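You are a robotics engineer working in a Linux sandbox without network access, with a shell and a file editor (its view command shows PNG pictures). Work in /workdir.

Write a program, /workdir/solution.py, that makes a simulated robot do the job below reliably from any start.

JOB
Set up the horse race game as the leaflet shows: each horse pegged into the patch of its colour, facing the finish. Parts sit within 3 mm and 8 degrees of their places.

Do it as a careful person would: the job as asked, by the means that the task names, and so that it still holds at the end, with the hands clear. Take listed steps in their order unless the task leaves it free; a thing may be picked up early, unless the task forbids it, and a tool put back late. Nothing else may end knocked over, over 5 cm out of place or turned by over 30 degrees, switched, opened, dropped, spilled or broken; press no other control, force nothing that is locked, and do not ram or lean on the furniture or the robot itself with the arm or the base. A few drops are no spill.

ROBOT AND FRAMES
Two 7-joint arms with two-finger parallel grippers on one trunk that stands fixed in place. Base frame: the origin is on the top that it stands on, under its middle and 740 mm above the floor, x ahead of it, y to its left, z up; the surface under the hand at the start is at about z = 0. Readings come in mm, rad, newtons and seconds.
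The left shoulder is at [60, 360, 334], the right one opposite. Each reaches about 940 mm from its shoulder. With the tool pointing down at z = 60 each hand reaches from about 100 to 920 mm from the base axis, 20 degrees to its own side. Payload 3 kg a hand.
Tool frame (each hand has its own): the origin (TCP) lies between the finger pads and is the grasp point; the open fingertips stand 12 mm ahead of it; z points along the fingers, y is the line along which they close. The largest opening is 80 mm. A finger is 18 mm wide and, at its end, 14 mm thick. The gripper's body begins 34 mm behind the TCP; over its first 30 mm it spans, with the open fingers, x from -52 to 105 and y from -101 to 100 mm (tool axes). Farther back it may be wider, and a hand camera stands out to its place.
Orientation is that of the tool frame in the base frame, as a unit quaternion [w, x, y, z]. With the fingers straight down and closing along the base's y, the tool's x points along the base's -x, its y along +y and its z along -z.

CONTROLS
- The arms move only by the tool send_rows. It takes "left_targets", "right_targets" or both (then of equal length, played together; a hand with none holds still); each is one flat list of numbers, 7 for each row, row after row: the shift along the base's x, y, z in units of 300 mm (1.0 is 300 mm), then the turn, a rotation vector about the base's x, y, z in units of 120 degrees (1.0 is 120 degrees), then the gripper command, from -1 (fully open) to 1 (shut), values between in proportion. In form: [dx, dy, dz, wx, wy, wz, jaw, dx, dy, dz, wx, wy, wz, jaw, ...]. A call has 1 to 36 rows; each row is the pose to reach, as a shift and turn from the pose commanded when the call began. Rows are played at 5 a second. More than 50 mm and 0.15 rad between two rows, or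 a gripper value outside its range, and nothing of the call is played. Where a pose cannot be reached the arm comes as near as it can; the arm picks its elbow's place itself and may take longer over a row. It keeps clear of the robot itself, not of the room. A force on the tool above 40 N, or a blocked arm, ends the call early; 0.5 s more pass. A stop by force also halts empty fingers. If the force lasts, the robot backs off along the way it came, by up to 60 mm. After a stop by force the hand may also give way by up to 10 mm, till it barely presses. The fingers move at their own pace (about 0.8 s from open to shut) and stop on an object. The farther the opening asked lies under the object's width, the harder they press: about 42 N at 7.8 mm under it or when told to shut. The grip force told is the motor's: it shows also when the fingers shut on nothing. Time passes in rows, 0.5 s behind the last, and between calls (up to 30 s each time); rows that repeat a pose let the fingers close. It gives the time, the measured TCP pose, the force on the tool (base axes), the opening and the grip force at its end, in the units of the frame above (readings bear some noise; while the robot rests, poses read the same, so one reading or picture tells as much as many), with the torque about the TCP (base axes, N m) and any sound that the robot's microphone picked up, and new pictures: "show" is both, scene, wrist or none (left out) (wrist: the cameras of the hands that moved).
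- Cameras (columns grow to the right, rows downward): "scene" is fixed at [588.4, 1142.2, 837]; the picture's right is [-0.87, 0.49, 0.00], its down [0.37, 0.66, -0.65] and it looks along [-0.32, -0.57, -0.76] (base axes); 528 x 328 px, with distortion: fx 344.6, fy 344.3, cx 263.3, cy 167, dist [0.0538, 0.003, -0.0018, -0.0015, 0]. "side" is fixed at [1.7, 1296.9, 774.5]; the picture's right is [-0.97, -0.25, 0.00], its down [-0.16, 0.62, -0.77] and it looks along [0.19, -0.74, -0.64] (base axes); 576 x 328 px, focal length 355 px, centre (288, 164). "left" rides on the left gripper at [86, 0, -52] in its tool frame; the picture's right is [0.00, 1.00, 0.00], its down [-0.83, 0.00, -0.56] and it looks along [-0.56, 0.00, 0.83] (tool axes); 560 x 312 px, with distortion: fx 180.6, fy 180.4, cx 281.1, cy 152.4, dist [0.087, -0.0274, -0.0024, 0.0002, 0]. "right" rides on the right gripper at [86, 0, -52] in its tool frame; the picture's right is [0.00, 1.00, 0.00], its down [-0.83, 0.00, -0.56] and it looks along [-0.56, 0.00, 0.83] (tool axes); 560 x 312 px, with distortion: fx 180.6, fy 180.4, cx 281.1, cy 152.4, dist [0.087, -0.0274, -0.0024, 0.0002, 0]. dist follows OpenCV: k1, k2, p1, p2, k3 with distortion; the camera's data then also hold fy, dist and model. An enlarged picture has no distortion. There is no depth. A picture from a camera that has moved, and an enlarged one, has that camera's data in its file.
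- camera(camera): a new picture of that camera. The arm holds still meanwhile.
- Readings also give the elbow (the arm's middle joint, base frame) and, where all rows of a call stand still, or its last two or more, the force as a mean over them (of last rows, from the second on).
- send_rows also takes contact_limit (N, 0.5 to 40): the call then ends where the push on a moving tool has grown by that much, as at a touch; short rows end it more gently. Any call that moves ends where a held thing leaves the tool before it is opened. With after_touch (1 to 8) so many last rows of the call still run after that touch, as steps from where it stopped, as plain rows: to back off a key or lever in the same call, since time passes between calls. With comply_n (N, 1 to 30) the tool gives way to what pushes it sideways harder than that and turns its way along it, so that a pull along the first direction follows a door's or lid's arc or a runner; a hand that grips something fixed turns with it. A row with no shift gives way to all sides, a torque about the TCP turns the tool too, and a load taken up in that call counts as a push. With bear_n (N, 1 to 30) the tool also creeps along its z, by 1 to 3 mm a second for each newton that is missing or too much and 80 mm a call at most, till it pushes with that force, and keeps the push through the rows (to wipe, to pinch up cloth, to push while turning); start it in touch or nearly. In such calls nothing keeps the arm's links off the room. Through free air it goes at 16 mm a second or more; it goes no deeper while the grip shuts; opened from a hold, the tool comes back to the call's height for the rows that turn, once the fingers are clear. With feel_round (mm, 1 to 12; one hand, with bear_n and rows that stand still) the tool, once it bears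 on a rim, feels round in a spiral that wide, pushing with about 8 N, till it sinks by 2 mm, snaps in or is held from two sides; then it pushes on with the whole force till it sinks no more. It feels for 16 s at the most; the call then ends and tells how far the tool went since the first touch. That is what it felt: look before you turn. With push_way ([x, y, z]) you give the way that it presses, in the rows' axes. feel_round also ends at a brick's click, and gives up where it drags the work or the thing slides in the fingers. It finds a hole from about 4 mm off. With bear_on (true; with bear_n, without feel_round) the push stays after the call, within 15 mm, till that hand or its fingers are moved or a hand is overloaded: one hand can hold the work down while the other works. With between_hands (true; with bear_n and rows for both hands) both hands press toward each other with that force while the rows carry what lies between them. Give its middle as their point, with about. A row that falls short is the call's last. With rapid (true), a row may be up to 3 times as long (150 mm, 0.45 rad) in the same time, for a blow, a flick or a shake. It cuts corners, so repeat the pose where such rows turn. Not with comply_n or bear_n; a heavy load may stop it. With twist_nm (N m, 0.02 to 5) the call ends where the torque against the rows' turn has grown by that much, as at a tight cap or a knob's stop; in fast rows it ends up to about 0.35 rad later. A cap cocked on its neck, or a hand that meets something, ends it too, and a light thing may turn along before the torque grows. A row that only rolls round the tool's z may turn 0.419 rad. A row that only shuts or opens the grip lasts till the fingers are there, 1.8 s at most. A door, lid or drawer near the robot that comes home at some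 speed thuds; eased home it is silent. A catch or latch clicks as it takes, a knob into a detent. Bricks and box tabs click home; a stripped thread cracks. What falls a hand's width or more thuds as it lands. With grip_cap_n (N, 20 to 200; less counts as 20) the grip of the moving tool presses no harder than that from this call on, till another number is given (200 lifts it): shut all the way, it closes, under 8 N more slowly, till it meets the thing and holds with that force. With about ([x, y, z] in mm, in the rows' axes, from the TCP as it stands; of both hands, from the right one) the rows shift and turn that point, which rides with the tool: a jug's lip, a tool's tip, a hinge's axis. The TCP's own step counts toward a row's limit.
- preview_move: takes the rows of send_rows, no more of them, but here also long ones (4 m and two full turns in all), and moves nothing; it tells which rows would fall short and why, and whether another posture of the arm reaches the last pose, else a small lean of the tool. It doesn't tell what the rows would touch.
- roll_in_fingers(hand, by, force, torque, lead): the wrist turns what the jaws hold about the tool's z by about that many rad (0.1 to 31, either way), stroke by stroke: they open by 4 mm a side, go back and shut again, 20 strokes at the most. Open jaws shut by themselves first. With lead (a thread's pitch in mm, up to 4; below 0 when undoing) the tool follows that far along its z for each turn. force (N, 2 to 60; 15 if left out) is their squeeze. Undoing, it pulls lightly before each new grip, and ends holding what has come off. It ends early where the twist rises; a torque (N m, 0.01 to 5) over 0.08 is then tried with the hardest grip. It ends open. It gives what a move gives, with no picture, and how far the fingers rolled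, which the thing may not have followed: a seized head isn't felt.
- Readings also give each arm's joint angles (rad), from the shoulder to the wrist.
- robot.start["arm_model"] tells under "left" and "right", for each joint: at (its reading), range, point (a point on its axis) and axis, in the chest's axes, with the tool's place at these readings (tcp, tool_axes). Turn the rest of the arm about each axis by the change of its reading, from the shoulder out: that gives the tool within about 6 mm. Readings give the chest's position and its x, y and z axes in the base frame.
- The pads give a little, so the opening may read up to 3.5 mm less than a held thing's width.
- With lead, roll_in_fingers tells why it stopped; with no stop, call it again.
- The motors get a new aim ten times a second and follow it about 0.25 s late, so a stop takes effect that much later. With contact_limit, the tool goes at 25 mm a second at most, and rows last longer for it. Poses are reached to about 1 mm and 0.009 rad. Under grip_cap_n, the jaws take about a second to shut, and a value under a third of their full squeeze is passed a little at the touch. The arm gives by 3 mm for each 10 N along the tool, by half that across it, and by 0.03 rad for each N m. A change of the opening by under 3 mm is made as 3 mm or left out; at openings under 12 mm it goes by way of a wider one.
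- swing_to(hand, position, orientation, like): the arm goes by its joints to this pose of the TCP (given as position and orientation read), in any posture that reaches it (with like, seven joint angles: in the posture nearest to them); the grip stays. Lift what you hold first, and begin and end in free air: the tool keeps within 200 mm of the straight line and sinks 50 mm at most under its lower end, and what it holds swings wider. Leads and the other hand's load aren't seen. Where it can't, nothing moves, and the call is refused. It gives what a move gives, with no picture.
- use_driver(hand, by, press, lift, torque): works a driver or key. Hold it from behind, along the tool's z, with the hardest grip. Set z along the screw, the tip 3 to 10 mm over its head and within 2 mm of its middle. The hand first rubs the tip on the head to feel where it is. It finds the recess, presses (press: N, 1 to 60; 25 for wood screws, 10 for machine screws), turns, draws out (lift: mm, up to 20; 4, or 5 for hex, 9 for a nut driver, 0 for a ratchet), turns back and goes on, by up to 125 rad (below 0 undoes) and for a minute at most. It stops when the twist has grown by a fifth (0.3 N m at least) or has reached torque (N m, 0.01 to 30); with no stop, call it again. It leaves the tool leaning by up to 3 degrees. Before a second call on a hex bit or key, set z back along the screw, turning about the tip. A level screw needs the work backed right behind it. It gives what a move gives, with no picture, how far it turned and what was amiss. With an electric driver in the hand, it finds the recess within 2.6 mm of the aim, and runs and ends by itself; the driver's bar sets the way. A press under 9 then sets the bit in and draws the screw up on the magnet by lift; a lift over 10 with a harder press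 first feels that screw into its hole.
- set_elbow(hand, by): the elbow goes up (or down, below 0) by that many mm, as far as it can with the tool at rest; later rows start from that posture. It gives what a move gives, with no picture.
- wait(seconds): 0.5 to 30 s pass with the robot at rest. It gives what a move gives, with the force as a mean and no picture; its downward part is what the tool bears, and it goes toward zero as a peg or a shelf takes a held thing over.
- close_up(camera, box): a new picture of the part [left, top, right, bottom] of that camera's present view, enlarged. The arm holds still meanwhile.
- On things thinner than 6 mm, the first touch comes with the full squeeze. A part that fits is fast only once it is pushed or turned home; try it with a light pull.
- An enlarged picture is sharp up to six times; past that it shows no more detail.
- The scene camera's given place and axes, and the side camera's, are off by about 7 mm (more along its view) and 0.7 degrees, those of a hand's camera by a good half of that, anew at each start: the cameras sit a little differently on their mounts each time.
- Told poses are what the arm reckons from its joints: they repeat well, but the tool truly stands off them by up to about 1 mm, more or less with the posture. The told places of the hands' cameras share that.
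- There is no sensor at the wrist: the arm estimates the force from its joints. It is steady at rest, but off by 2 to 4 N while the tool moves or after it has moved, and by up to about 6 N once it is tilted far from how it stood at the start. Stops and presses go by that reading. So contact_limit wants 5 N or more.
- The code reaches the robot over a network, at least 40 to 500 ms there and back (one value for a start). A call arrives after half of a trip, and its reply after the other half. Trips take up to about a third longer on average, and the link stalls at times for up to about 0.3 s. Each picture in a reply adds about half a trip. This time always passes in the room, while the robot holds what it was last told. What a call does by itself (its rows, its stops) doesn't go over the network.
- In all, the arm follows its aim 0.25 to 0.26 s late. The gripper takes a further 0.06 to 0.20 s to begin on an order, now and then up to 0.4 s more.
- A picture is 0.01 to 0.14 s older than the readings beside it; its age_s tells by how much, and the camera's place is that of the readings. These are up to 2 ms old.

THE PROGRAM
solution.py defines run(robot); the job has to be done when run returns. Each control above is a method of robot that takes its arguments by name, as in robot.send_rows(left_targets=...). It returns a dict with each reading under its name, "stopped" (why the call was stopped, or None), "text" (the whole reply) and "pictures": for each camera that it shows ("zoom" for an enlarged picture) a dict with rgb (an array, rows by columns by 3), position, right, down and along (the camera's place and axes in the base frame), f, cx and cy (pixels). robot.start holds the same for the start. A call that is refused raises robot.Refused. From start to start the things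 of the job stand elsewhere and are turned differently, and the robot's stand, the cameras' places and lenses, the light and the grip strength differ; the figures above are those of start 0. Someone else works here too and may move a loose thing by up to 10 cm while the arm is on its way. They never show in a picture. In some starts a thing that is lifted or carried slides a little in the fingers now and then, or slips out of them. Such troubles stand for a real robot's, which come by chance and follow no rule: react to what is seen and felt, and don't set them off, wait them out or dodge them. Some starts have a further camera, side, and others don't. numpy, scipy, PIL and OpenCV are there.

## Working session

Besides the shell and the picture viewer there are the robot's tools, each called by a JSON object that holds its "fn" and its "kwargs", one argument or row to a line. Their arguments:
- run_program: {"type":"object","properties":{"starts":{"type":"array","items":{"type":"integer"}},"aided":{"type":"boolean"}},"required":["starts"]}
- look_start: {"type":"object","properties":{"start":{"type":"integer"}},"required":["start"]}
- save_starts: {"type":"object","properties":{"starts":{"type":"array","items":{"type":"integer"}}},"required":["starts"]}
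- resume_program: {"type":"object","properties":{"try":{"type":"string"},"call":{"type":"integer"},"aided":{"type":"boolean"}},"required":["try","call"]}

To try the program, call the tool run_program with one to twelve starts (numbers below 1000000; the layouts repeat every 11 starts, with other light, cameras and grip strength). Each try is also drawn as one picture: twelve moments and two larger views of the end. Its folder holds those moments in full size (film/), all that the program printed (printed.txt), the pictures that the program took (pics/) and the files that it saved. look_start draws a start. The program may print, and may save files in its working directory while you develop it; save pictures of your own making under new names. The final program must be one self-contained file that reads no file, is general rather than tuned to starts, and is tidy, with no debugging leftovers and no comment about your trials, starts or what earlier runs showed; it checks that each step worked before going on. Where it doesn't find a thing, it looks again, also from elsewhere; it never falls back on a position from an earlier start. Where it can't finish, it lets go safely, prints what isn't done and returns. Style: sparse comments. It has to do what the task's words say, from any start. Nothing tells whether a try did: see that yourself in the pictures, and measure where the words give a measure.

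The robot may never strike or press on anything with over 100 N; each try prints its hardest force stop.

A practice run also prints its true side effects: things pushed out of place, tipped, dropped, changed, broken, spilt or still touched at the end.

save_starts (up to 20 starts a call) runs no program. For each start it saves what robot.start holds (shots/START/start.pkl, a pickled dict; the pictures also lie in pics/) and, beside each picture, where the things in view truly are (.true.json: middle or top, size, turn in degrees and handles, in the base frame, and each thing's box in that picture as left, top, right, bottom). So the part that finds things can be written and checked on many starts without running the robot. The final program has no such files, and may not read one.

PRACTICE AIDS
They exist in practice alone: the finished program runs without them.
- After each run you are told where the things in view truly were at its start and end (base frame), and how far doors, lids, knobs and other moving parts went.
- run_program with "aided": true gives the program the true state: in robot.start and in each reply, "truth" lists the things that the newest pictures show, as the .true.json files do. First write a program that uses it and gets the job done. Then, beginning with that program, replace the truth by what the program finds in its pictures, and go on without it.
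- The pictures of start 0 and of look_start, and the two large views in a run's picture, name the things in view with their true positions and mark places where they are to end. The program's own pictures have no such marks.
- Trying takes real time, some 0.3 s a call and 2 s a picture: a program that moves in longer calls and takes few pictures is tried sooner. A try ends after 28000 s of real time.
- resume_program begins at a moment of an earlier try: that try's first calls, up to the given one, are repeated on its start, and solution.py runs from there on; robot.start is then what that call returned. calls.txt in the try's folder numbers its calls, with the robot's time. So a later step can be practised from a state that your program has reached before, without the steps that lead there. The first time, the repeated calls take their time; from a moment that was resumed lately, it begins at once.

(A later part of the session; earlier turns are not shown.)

{"fn": "run_program", "kwargs": {
  "starts": [3,4,6,9,10,11,30],
  "aided": true
}}

```text
start 3: the program ran to its end; ended at 91 s after 67 calls; force stops 0; side effects: none; picture: runs/014_start3/film.png
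truly, at the start (base frame, mm): race track board middle [333.0, 36.0, 11.0], turned -86.0 degrees; red horse middle [214.0, 465.0, 25.0], turned -81.0 degrees; blue horse middle [457.0, 277.0, 25.0], turned 90.0 degrees; yellow horse middle [279.0, 502.0, 25.0], turned 74.0 degrees; purple horse middle [59.0, 175.0, 25.0], turned 123.0 degrees; orange horse middle [500.0, 296.0, 25.0], turned -97.0 degrees; black horse middle [438.0, 504.0, 25.0], turned -158.0 degrees; white fence middle [225.0, -248.0, 30.0], turned -90.0 degrees; white fence middle [93.0, -128.0, 20.0], turned 95.0 degrees; white fence middle [315.0, -248.0, 30.0], turned -90.0 degrees; white fence middle [111.0, -207.0, 20.0], turned -1.0 degrees; striped post middle [415.0, -200.0, 58.0], turned -90.0 degrees; striped post middle [415.0, -248.0, 58.0], turned -90.0 degrees; little gold cup middle [516.0, -275.0, 25.0], turned 66.0 degrees; finish beam middle [357.0, -355.0, 13.0], turned -85.0 degrees; race game leaflet middle [615.0, 16.0, 133.0], turned -90.0 degrees
truly, at the end (base frame, mm): race track board middle [333.0, 36.0, 11.0], turned -86.0 degrees; red horse middle [214.0, 465.0, 25.0], turned -81.0 degrees; blue horse middle [457.0, 277.0, 25.0], turned 90.0 degrees; yellow horse middle [279.0, 502.0, 25.0], turned 74.0 degrees; orange horse middle [500.0, 296.0, 25.0], turned -97.0 degrees; black horse middle [438.0, 504.0, 25.0], turned -158.0 degrees; white fence middle [225.0, -248.0, 30.0], turned -90.0 degrees; white fence middle [315.0, -248.0, 30.0], turned -90.0 degrees; striped post middle [415.0, -200.0, 58.0], turned -90.0 degrees; striped post middle [415.0, -248.0, 58.0], turned -90.0 degrees; little gold cup middle [516.0, -275.0, 25.0], turned 66.0 degrees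; finish beam middle [357.0, -355.0, 13.0], turned -85.0 degrees; fence block middle [325.0, -248.0, 10.0], turned -90.0 degrees; race game leaflet middle [615.0, 16.0, 133.0], turned -90.0 degrees; strawberry ring donut middle [320.0, -594.0, 18.0], turned -66.0 degrees; chocolate ring donut middle [241.0, -594.0, 18.0], turned 169.0 degrees

start 4: the program ran to its end; ended at 83 s after 70 calls; force stops 0; side effects: none; picture: runs/014_start4/film.png
truly, at the start (base frame, mm): race track board middle [310.0, 385.0, 11.0], turned -91.0 degrees; red horse middle [527.0, 663.0, 25.0], turned -47.0 degrees; blue horse middle [157.0, 776.0, 25.0], turned -36.0 degrees; yellow horse middle [250.0, 637.0, 35.0], turned -90.0 degrees; purple horse middle [484.0, 814.0, 25.0], turned -153.0 degrees; orange horse middle [59.0, 637.0, 25.0], turned -143.0 degrees; black horse middle [377.0, 809.0, 25.0], turned 11.0 degrees; white fence middle [225.0, 102.0, 30.0], turned -90.0 degrees; white fence middle [270.0, 102.0, 30.0], turned -90.0 degrees; white fence middle [315.0, 102.0, 30.0], turned -90.0 degrees; white fence middle [549.0, 97.0, 20.0], turned 47.0 degrees; striped post middle [415.0, 150.0, 58.0], turned -90.0 degrees; striped post middle [415.0, 102.0, 58.0], turned -90.0 degrees; little gold cup middle [129.0, 180.0, 25.0], turned 147.0 degrees; finish beam middle [274.0, -6.0, 13.0], turned -89.0 degrees; vanilla ring donut middle [399.0, -86.0, 18.0], turned -82.0 degrees
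truly, at the end (base frame, mm): race track board middle [310.0, 385.0, 11.0], turned -91.0 degrees; red horse middle [527.0, 663.0, 25.0], turned -47.0 degrees; blue horse middle [157.0, 776.0, 25.0], turned -36.0 degrees; yellow horse middle [250.0, 637.0, 35.0], turned -90.0 degrees; purple horse middle [484.0, 814.0, 25.0], turned -153.0 degrees; orange horse middle [59.0, 637.0, 25.0], turned -143.0 degrees; black horse middle [377.0, 809.0, 25.0], turned 11.0 degrees; white fence middle [225.0, 102.0, 30.0], turned -90.0 degrees; white fence middle [270.0, 102.0, 30.0], turned -90.0 degrees; white fence middle [315.0, 102.0, 30.0], turned -90.0 degrees; white fence middle [549.0, 97.0, 20.0], turned 47.0 degrees; striped post middle [415.0, 150.0, 58.0], turned -90.0 degrees; striped post middle [415.0, 102.0, 58.0], turned -90.0 degrees; little gold cup middle [129.0, 180.0, 25.0], turned 147.0 degrees; finish beam middle [274.0, -6.0, 13.0], turned -89.0 degrees; fence block middle [325.0, 102.0, 10.0], turned -90.0 degrees

start 6: the program ran to its end; ended at 83 s after 62 calls; force stops 0; side effects: none; picture: runs/014_start6/film.png
truly, at the start (base frame, mm): race track board middle [325.0, 272.0, 11.0], turned -91.0 degrees; red horse middle [330.0, 749.0, 25.0], turned 58.0 degrees; blue horse middle [512.0, 582.0, 25.0], turned 6.0 degrees; yellow horse middle [218.0, 723.0, 25.0], turned 168.0 degrees; purple horse middle [78.0, 539.0, 25.0], turned 92.0 degrees; orange horse middle [169.0, 498.0, 25.0], turned -139.0 degrees; black horse middle [519.0, 642.0, 25.0], turned 111.0 degrees; white fence middle [72.0, 194.0, 20.0], turned -38.0 degrees; white fence middle [117.0, 28.0, 20.0], turned 41.0 degrees; white fence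 middle [322.0, -10.0, 30.0], turned -88.0 degrees; white fence middle [367.0, -8.0, 30.0], turned -88.0 degrees; striped post middle [420.0, 42.0, 58.0], turned -88.0 degrees; striped post middle [422.0, -6.0, 58.0], turned -88.0 degrees; little gold cup middle [72.0, -72.0, 25.0], turned -29.0 degrees; finish beam middle [466.0, -113.0, 13.0], turned 91.0 degrees; fence block middle [332.0, -10.0, 10.0], turned -88.0 degrees
truly, at the end (base frame, mm): race track board middle [325.0, 272.0, 11.0], turned -91.0 degrees; red horse middle [330.0, 749.0, 25.0], turned 58.0 degrees; blue horse middle [512.0, 582.0, 25.0], turned 6.0 degrees; yellow horse middle [218.0, 723.0, 25.0], turned 168.0 degrees; purple horse middle [78.0, 539.0, 25.0], turned 92.0 degrees; orange horse middle [169.0, 498.0, 25.0], turned -139.0 degrees; black horse middle [519.0, 642.0, 25.0], turned 111.0 degrees; white fence middle [72.0, 194.0, 20.0], turned -38.0 degrees; white fence middle [117.0, 28.0, 20.0], turned 41.0 degrees; white fence middle [322.0, -10.0, 30.0], turned -88.0 degrees; white fence middle [367.0, -8.0, 30.0], turned -88.0 degrees; striped post middle [420.0, 42.0, 58.0], turned -88.0 degrees; striped post middle [422.0, -6.0, 58.0], turned -88.0 degrees; little gold cup middle [72.0, -72.0, 25.0], turned -29.0 degrees; finish beam middle [466.0, -113.0, 13.0], turned 91.0 degrees; horse block middle [325.0, 580.0, 10.0], turned -90.0 degrees

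start 9: the program ran to its end; ended at 95 s after 73 calls; force stops 0; side effects: none; picture: runs/014_start9/film.png
truly, at the start (base frame, mm): race track board middle [339.0, 478.0, 11.0], turned -93.0 degrees; red horse middle [150.0, 493.0, 25.0], turned 53.0 degrees; blue horse middle [301.0, 939.0, 25.0], turned -119.0 degrees; yellow horse middle [130.0, 828.0, 25.0], turned -157.0 degrees; purple horse middle [93.0, 645.0, 25.0], turned -3.0 degrees; orange horse middle [466.0, 715.0, 25.0], turned 111.0 degrees; black horse middle [554.0, 812.0, 25.0], turned 54.0 degrees; white fence middle [225.0, 202.0, 30.0], turned -90.0 degrees; white fence middle [270.0, 202.0, 30.0], turned -90.0 degrees; white fence middle [566.0, 179.0, 20.0], turned -141.0 degrees; white fence middle [360.0, 202.0, 30.0], turned -90.0 degrees; striped post middle [415.0, 250.0, 58.0], turned -90.0 degrees; striped post middle [415.0, 202.0, 58.0], turned -90.0 degrees; little gold cup middle [119.0, 229.0, 25.0], turned 120.0 degrees; finish beam middle [389.0, 87.0, 13.0], turned -88.0 degrees; vanilla ring donut middle [399.0, 14.0, 18.0], turned -82.0 degrees
truly, at the end (base frame, mm): race track board middle [339.0, 478.0, 11.0], turned -93.0 degrees; red horse middle [150.0, 493.0, 25.0], turned 53.0 degrees; blue horse middle [301.0, 939.0, 25.0], turned -119.0 degrees; yellow horse middle [130.0, 828.0, 25.0], turned -157.0 degrees; purple horse middle [93.0, 645.0, 25.0], turned -3.0 degrees; orange horse middle [466.0, 715.0, 25.0], turned 111.0 degrees; black horse middle [554.0, 812.0, 25.0], turned 54.0 degrees; white fence middle [225.0, 202.0, 30.0], turned -90.0 degrees; white fence middle [270.0, 202.0, 30.0], turned -90.0 degrees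; white fence middle [566.0, 179.0, 20.0], turned -141.0 degrees; white fence middle [360.0, 202.0, 30.0], turned -90.0 degrees; striped post middle [415.0, 250.0, 58.0], turned -90.0 degrees; striped post middle [415.0, 202.0, 58.0], turned -90.0 degrees; little gold cup middle [119.0, 229.0, 25.0], turned 120.0 degrees; finish beam middle [389.0, 87.0, 13.0], turned -88.0 degrees; horse block middle [325.0, 780.0, 10.0], turned -90.0 degrees

start 10: the program ran to its end; ended at 110 s after 68 calls; force stops 0; side effects: none; picture: runs/014_start10/film.png
truly, at the start (base frame, mm): race track board middle [318.0, -27.0, 11.0], turned -90.0 degrees; red horse middle [83.0, 177.0, 25.0], turned 109.0 degrees; blue horse middle [475.0, 347.0, 25.0], turned -62.0 degrees; yellow horse middle [135.0, 166.0, 25.0], turned 102.0 degrees; purple horse middle [299.0, 317.0, 35.0], turned -90.0 degrees; orange horse middle [374.0, 231.0, 35.0], turned -90.0 degrees; black horse middle [302.0, 410.0, 25.0], turned 33.0 degrees; white fence middle [225.0, -298.0, 30.0], turned -90.0 degrees; white fence middle [80.0, -191.0, 20.0], turned 100.0 degrees; white fence middle [315.0, -298.0, 30.0], turned -90.0 degrees; white fence middle [577.0, -256.0, 20.0], turned -125.0 degrees; striped post middle [415.0, -250.0, 58.0], turned -90.0 degrees; striped post middle [415.0, -298.0, 58.0], turned -90.0 degrees; little gold cup middle [492.0, -331.0, 11.0], turned 77.0 degrees; finish beam middle [273.0, -408.0, 13.0], turned -94.0 degrees; race game leaflet middle [605.0, 28.0, 133.0], turned -92.0 degrees
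truly, at the end (base frame, mm): race track board middle [318.0, -27.0, 11.0], turned -90.0 degrees; red horse middle [83.0, 177.0, 25.0], turned 109.0 degrees; blue horse middle [475.0, 347.0, 25.0], turned -62.0 degrees; yellow horse middle [135.0, 166.0, 25.0], turned 102.0 degrees; purple horse middle [299.0, 317.0, 35.0], turned -90.0 degrees; orange horse middle [374.0, 231.0, 35.0], turned -90.0 degrees; black horse middle [302.0, 410.0, 25.0], turned 33.0 degrees; white fence middle [225.0, -298.0, 30.0], turned -90.0 degrees; white fence middle [80.0, -191.0, 20.0], turned 100.0 degrees; white fence middle [315.0, -298.0, 30.0], turned -90.0 degrees; white fence middle [577.0, -256.0, 20.0], turned -125.0 degrees; striped post middle [415.0, -250.0, 58.0], turned -90.0 degrees; striped post middle [415.0, -298.0, 58.0], turned -90.0 degrees; little gold cup middle [492.0, -331.0, 11.0], turned 77.0 degrees; finish beam middle [273.0, -408.0, 13.0], turned -94.0 degrees; race game leaflet middle [605.0, 28.0, 133.0], turned -92.0 degrees

start 11: the program ran to its end; ended at 98 s after 63 calls; force stops 0; side effects: none; picture: runs/014_start11/film.png
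truly, at the start (base frame, mm): race track board middle [319.0, 469.0, 11.0], turned -92.0 degrees; red horse middle [503.0, 848.0, 25.0], turned -177.0 degrees; blue horse middle [320.0, 925.0, 25.0], turned -27.0 degrees; yellow horse middle [109.0, 737.0, 25.0], turned 20.0 degrees; purple horse middle [131.0, 869.0, 25.0], turned -136.0 degrees; orange horse middle [459.0, 687.0, 25.0], turned -16.0 degrees; black horse middle [57.0, 604.0, 25.0], turned -25.0 degrees; white fence middle [112.0, 222.0, 5.0], turned 52.0 degrees; white fence middle [79.0, 110.0, 20.0], turned 110.0 degrees; white fence middle [359.0, 203.0, 30.0], turned -90.0 degrees; white fence middle [122.0, 536.0, 20.0], turned 86.0 degrees; striped post middle [459.0, 251.0, 58.0], turned -90.0 degrees; striped post middle [459.0, 203.0, 58.0], turned -90.0 degrees; little gold cup middle [459.0, 155.0, 35.0], turned -90.0 degrees; finish beam middle [349.0, 103.0, 13.0], turned -95.0 degrees; vanilla ring donut middle [399.0, 14.0, 18.0], turned -82.0 degrees
truly, at the end (base frame, mm): race track board middle [319.0, 469.0, 11.0], turned -92.0 degrees; red horse middle [503.0, 848.0, 25.0], turned -177.0 degrees; blue horse middle [320.0, 925.0, 25.0], turned -27.0 degrees; yellow horse middle [109.0, 737.0, 25.0], turned 20.0 degrees; purple horse middle [131.0, 869.0, 25.0], turned -136.0 degrees; orange horse middle [459.0, 687.0, 25.0], turned -16.0 degrees; black horse middle [57.0, 604.0, 25.0], turned -25.0 degrees; white fence middle [112.0, 222.0, 5.0], turned 52.0 degrees; white fence middle [79.0, 110.0, 20.0], turned 110.0 degrees; white fence middle [359.0, 203.0, 30.0], turned -90.0 degrees; white fence middle [122.0, 536.0, 20.0], turned 86.0 degrees; striped post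 middle [459.0, 251.0, 58.0], turned -90.0 degrees; striped post middle [459.0, 203.0, 58.0], turned -90.0 degrees; little gold cup middle [459.0, 155.0, 35.0], turned -90.0 degrees; finish beam middle [349.0, 103.0, 13.0], turned -95.0 degrees; fence block middle [369.0, 203.0, 10.0], turned -90.0 degrees

start 30: the program ran to its end; ended at 94 s after 106 calls; force stops 0; side effects: none; picture: runs/014_start30/film.png
truly, at the start (base frame, mm): race track board middle [341.0, -512.0, 11.0], turned -92.0 degrees; red horse middle [325.0, -263.0, 35.0], turned -90.0 degrees; blue horse middle [475.0, -77.0, 25.0], turned -66.0 degrees; yellow horse middle [137.0, -238.0, 25.0], turned 24.0 degrees; purple horse middle [138.0, -473.0, 25.0], turned -153.0 degrees; orange horse middle [206.0, -82.0, 25.0], turned -10.0 degrees; black horse middle [544.0, -174.0, 25.0], turned -173.0 degrees; white fence middle [225.0, -798.0, 30.0], turned -90.0 degrees; white fence middle [270.0, -798.0, 30.0], turned -90.0 degrees; white fence middle [116.0, -595.0, 20.0], turned -84.0 degrees; white fence middle [130.0, -774.0, 20.0], turned 31.0 degrees; striped post middle [415.0, -750.0, 58.0], turned -90.0 degrees; striped post middle [415.0, -798.0, 58.0], turned -90.0 degrees; little gold cup middle [469.0, -748.0, 25.0], turned -119.0 degrees; finish beam middle [375.0, -908.0, 13.0], turned -89.0 degrees; horse block middle [325.0, -220.0, 10.0], turned -90.0 degrees
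truly, at the end (base frame, mm): race track board middle [341.0, -512.0, 11.0], turned -92.0 degrees; red horse middle [325.0, -263.0, 35.0], turned -90.0 degrees; blue horse middle [475.0, -77.0, 25.0], turned -66.0 degrees; yellow horse middle [137.0, -238.0, 25.0], turned 24.0 degrees; purple horse middle [138.0, -473.0, 25.0], turned -153.0 degrees; orange horse middle [206.0, -82.0, 25.0], turned -10.0 degrees; black horse middle [544.0, -174.0, 25.0], turned -173.0 degrees; white fence middle [225.0, -798.0, 30.0], turned -90.0 degrees; white fence middle [270.0, -798.0, 30.0], turned -90.0 degrees; white fence middle [116.0, -595.0, 20.0], turned -84.0 degrees; white fence middle [130.0, -774.0, 20.0], turned 31.0 degrees; striped post middle [415.0, -750.0, 58.0], turned -90.0 degrees; striped post middle [415.0, -798.0, 58.0], turned -90.0 degrees; little gold cup middle [469.0, -748.0, 25.0], turned -119.0 degrees; finish beam middle [375.0, -908.0, 13.0], turned -89.0 degrees; horse block middle [325.0, -220.0, 10.0], turned -90.0 degrees
```

```bash
cd /workdir && ls && wc -l src/* dev/*.py && cat dev/mk.sh && cat src/a_geometry.py src/b_shapes.py
```

```text
dev
pics
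runs
shots
solution.py
src
start0
  136 src/a_geometry.py
   99 src/b2_models.py
  142 src/b_shapes.py
  108 src/c_kinematics.py
  110 src/d_vision.py
  208 src/e_motion.py
   98 src/f_cell.py
   55 dev/base.py
   67 dev/boardfit.py
   10 dev/e1.py
   21 dev/e2.py
   11 dev/e3.py
   26 dev/e4.py
   33 dev/e5.py
   41 dev/e6.py
   17 dev/e7.py
   49 dev/e8.py
   30 dev/e9.py
   11 dev/grid.py
   25 dev/kin.py
   25 dev/lib.py
   10 dev/listtruth.py
    8 dev/mont.py
   37 dev/probe.py
   11 dev/t1.py
   12 dev/t2.py
    9 dev/t3.py
    6 dev/t4.py
   11 dev/t5.py
   20 dev/t_kin.py
   28 dev/util.py
 1474 total
#!/bin/sh
cd /workdir; cat src/a_geometry.py src/b_shapes.py src/b2_models.py src/c_kinematics.py src/d_vision.py src/e_motion.py src/f_cell.py "$@" > solution.py
"""Sets up the horse race game: horses, fences, cup, posts and beam, in the leaflet's order."""
import heapq
import itertools
from collections import namedtuple

import cv2
import numpy as np
from scipy.optimize import least_squares
from scipy.spatial.transform import Rotation

# ---------------------------------------------------------------- geometry (mm, 4x4 poses)

EYE = np.eye(4)


def unit(v):
    v = np.asarray(v, float)
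    return v / np.maximum(np.linalg.norm(v, axis=-1, keepdims=True), 1e-9)


def pose(R=np.eye(3), p=(0, 0, 0)):
    T = np.eye(4)
    T[:3, :3], T[:3, 3] = R, p
    return T


def shift(x=0.0, y=0.0, z=0.0):
    return pose(p=(x, y, z))


def turn(axis, degrees):
    return pose(Rotation.from_euler(axis, degrees, degrees=True).as_matrix())


def twist(v):
    return pose(Rotation.from_rotvec(v[3:]).as_matrix(), v[:3])


def untwist(T):
    return np.r_[T[:3, 3], Rotation.from_matrix(T[:3, :3]).as_rotvec()]


def inv(T):
    return np.linalg.inv(T)


def apply(T, X):
    return X @ np.swapaxes(T[..., :3, :3], -1, -2) + (T[..., None, :3, 3] if T.ndim > 2 else T[:3, 3])


def frame(y, z, p):
    return pose(np.column_stack([np.cross(y, z), y, z]), p)


def heading(v):
    return np.degrees(np.arctan2(v[1], v[0]))


def angle(a, b):
    return np.degrees(np.arccos(np.clip(unit(a) @ unit(b), -1, 1)))


def lattice(*axes):
    return np.stack(np.meshgrid(*axes, indexing="ij"), -1).reshape(-1, len(axes)).astype(float)


def span(lo, hi, step):
    return np.linspace(lo, hi, max(2, int(np.ceil((hi - lo) / step)) + 1))


def dot(a, b):
    return (a * b).sum(-1)


class Box:
    def __init__(self, lo, hi, T=EYE):
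        lo, hi = np.array(lo, float), np.array(hi, float)
        self.T, self.half = T @ shift(*(lo + hi) / 2), (hi - lo) / 2
        self.centre, self.extent = self.T[:3, 3], np.abs(self.T[:3, :3]) @ self.half

    def at(self, T):
        return Box(-self.half, self.half, T @ self.T)

    def local(self, X):
        return (X - self.centre) @ self.T[:3, :3]

    def distance(self, X):
        d = np.abs(self.local(X)) - self.half
        return np.linalg.norm(np.maximum(d, 0), axis=-1) + np.minimum(d.max(-1), 0)

    def hides(self, X, eye):
        start = self.local(eye)
        ray = self.local(X) - start + 1e-9
        a, b = (-self.half - start) / ray, (self.half - start) / ray
        enter, leave = np.minimum(a, b).max(-1), np.maximum(a, b).min(-1)
        return (enter < leave) & (enter < 0.995) & (enter > 0)

    def skin(self, step):
        X = lattice(*(span(-h, h, step) for h in self.half))
        return apply(self.T, X[(np.abs(X) > self.half - 1e-6).any(1)])


class Ball:
    def __init__(self, centre, radius):
        self.centre, self.extent = np.array(centre, float), radius

    def distance(self, X):
        return np.linalg.norm(X - self.centre, axis=-1) - self.extent

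    def hides(self, X, eye):
        ray = X - eye
        nearest = np.clip(ray @ (self.centre - eye) / dot(ray, ray), 0, 1)
        return self.distance(eye + ray * nearest[..., None]) < 0


def clearance(solids, X, cap=25.0):
    """Distance of points from the nearest solid, up to cap."""
    flat = X.reshape(-1, 3)
    gap = np.full(len(flat), float(cap))
    lo, hi = flat.min(0, initial=np.inf) - cap, flat.max(0, initial=-np.inf) + cap
    for solid in solids:
        if (solid.centre - solid.extent < hi).all() and (solid.centre + solid.extent > lo).all():
            near = (np.abs(flat - solid.centre) < solid.extent + cap).all(1)
            gap[near] = np.minimum(gap[near], solid.distance(flat[near]))
    return gap.reshape(X.shape[:-1])


def hidden(solids, X, eye):
    out = np.zeros(X.shape[:-1], bool)
    for solid in solids:
        ray = solid.centre - eye
        radius = np.linalg.norm(solid.extent)
        near = Ball(solid.centre, radius).hides(X, eye) if ray @ ray > radius ** 2 else ~out
        if near.any():
            out[near] |= solid.hides(X[near], eye)
    return out


# ---------------------------------------------------------------- shapes

# Edge rows: centre, tangent, the two face normals, rounding radius, role, polarity.
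CREASE, SMOOTH, PAINT = range(3)
Piece = namedtuple("Piece", "edges skin colour contains")
X_AXIS, Y_AXIS, Z_AXIS = np.eye(3)


def edge_rows(centres, tangent, first, second, radius=0.0, role=CREASE, polarity=0):
    columns = [np.broadcast_to(v, centres.shape) for v in (centres, tangent, first, second)]
    return np.hstack(columns + [np.broadcast_to(v, len(centres))[:, None] for v in (radius, role, polarity)])


def between(a, b, step):
    count = max(1, round(np.linalg.norm(b - a) / step))
    return a + (b - a) * (np.arange(count)[:, None] + .5) / count


def prism(outline, half, colour, rounding=0.0, step=1.6, y=0.0):
    """An anticlockwise outline in x and z, drawn out along y."""
    outline = np.array(outline, float)
    corners = np.c_[outline[:, 0], np.full(len(outline), y), outline[:, 1]]
    sides = unit(np.roll(corners, -1, 0) - corners)
    normals = np.cross(Y_AXIS, sides)
    edges, skin = [], []
    for a, b, side, normal, before in zip(corners, np.roll(corners, -1, 0), sides, normals, np.roll(normals, 1, 0)):
        rim = between(a, b, step)
        for face in (Y_AXIS, -Y_AXIS):
            edges.append(edge_rows(rim + face * (half - rounding) - normal * rounding, side, normal, face, rounding))
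        if before @ side < 0:
            across = between(a - half * Y_AXIS, a + half * Y_AXIS, step) - (normal + before) * rounding
            edges.append(edge_rows(across, Y_AXIS, normal, before, rounding, CREASE if normal @ before < .85 else SMOOTH))
        wall = (rim[:, None] + between(-half * Y_AXIS, half * Y_AXIS, step)).reshape(-1, 3)
        skin.append(np.hstack([wall, np.broadcast_to(normal, wall.shape)]))

    def contains(X):
        inside = np.zeros(X.shape[:-1], bool)
        for (x0, z0), (x1, z1) in zip(outline, np.roll(outline, -1, 0)):
            if z0 != z1:
                inside ^= ((z0 > X[..., 2]) != (z1 > X[..., 2])) & (X[..., 0] < x0 + (X[..., 2] - z0) * (x1 - x0) / (z1 - z0))
        return inside & (np.abs(X[..., 1] - y) < half)

    lo, hi = corners.min(0), corners.max(0)
    sheet = lattice(np.arange(lo[0] + step / 2, hi[0], step), [y], np.arange(lo[2] + step / 2, hi[2], step))
    sheet = sheet[contains(sheet)]
    skin += [np.hstack([sheet + face * half, np.broadcast_to(face, sheet.shape)]) for face in (Y_AXIS, -Y_AXIS)]
    return Piece(np.vstack(edges), np.vstack(skin), colour, contains)


def slab(x0, x1, z0, z1, half, colour, rounding=0.0, step=1.6):
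    return prism([(x0, z0), (x1, z0), (x1, z1), (x0, z1)], half, colour, rounding, step)


def lathe(profile, colour, x=0.0, step=1.6):
    """A profile of radius and height, from the bottom up, turned about z."""
    profile, origin = np.array(profile, float), x * X_AXIS
    slopes = unit(np.diff(profile, axis=0))

    def around(radial, height, angles):
        return np.c_[radial * np.cos(angles), radial * np.sin(angles), np.full(len(angles), height)]

    def circle(radius):
        return np.linspace(0, 2 * np.pi, max(6, round(2 * np.pi * radius / step)), endpoint=False)

    edges, skin, sectors = [], [], np.arange(8) * np.pi / 4
    for i, (a, b, (dr, dz)) in enumerate(zip(profile, profile[1:], slopes)):
        for r, z in between(a, b, step):
            skin.append(np.hstack([origin + around(r, z, circle(r)), around(dz, -dr, circle(r))]))
            if dz > .4:
                centres = np.tile(origin + (z + r * dr / dz) * Z_AXIS, (8, 1))
                edges.append(edge_rows(centres, around(dr, dz, sectors), around(dz, -dr, sectors - np.pi / 8),
                                       around(dz, -dr, sectors + np.pi / 8), r / dz, SMOOTH))
        er, ez = slopes[i - 1]
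        if i and er * dz - ez * dr > 0:
            angles = circle(a[0])
            edges.append(edge_rows(origin + around(*a, angles), around(1, 0, angles + np.pi / 2), around(dz, -dr, angles),
                                   around(ez, -er, angles), 0, CREASE if er * dr + ez * dz < .85 else SMOOTH))
    solid = prism(profile, 1, colour).contains

    def contains(X):
        radius = np.hypot(X[..., 0] - x, X[..., 1]) + 1e-3
        return solid(np.stack([radius, 0 * radius, X[..., 2]], -1))

    return Piece(np.vstack(edges), np.vstack(skin), colour, contains)


def stroke(a, b, normal, polarity=0, step=2.5):
    a, b = np.array(a, float), np.array(b, float)
    return edge_rows(between(a, b, step), unit(b - a), normal, normal, 0, PAINT, polarity)


def ring(centre, radius, count, upright=False):
    angles = np.linspace(0, 2 * np.pi, count, endpoint=False)
    out = np.c_[np.cos(angles), np.sin(angles), 0 * angles]
    normal = out if upright else Z_AXIS
    return edge_rows(centre + radius * out, np.cross(Z_AXIS, out), normal, normal, 0, PAINT)


class Shape:
    """Edges and coloured skin of a thing in its own frame, which has x along it and z up from its seat."""

    def __init__(self, pieces, marks=(), paint=None, boxes=None, convex=False):
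        self.edges = np.vstack([p.edges for p in pieces] + list(marks))
        skin = np.vstack([p.skin for p in pieces])
        colours = np.concatenate([np.full(len(p.skin), p.colour, dtype="U8") for p in pieces])
        outer = ~np.any([p.contains(skin[:, :3] + .3 * skin[:, 3:]) for p in pieces], 0)
        self.skin, self.normals, self.colours = skin[outer, :3], skin[outer, 3:], colours[outer]
        if paint:
            paint(self.skin, self.normals, self.colours)
        self.lo, self.hi = self.skin.min(0), self.skin.max(0)
        self.centre, self.size = (self.lo + self.hi) / 2, np.linalg.norm(self.hi - self.lo)
        self.boxes = boxes or [Box(self.lo, self.hi)]
        self.hull = np.vstack([box.skin(max(9, self.size / 25)) for box in self.boxes])
        self.filled = None
        if not convex:
            axes = [np.arange(lo - .75, hi + 1, .5) for lo, hi in zip(self.lo, self.hi)]
            cells = lattice(*axes).reshape(*map(len, axes), 3)
            self.filled = np.any([p.contains(cells) for p in pieces], 0)

    def shades(self, X, eye):
        """Which points the shape itself hides from the eye."""
        if self.filled is None:
            return np.zeros(len(X), bool)
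        ray = unit(eye - X) + 1e-9
        depth = np.maximum((self.lo - X) / ray, (self.hi - X) / ray).min(1).clip(0)
        steps = X[:, None] + ray[:, None] * (depth[:, None] * np.linspace(0, 1, 28) ** 1.5)[..., None]
        cells = np.clip((steps - self.lo + 1) * 2, 0, np.array(self.filled.shape) - 1).astype(int)
        return self.filled[cells[..., 0], cells[..., 1], cells[..., 2]].any(1)

    def lines(self, eye):
        """Edges turned to the eye: points, tangents, outward normals, whether each is a sure one, and polarity."""
        centre, tangent, first, second = (self.edges[:, i:i + 3] for i in (0, 3, 6, 9))
        radius, role, polarity = self.edges[:, 12:].T
        ray = unit(eye - centre - unit(first + second) * radius[:, None])
        a, b = dot(first, ray), dot(second, ray)
        contour = a * b < 0
        outward = unit(np.where(contour[:, None], first * np.abs(b)[:, None] + second * np.abs(a)[:, None], first + second))
        shown = contour | ((role != SMOOTH) & (np.minimum(a, b) > .12))
        points = centre + outward * radius[:, None]
        return points[shown], tangent[shown], outward[shown], (contour | (role == PAINT))[shown], polarity[shown]
```

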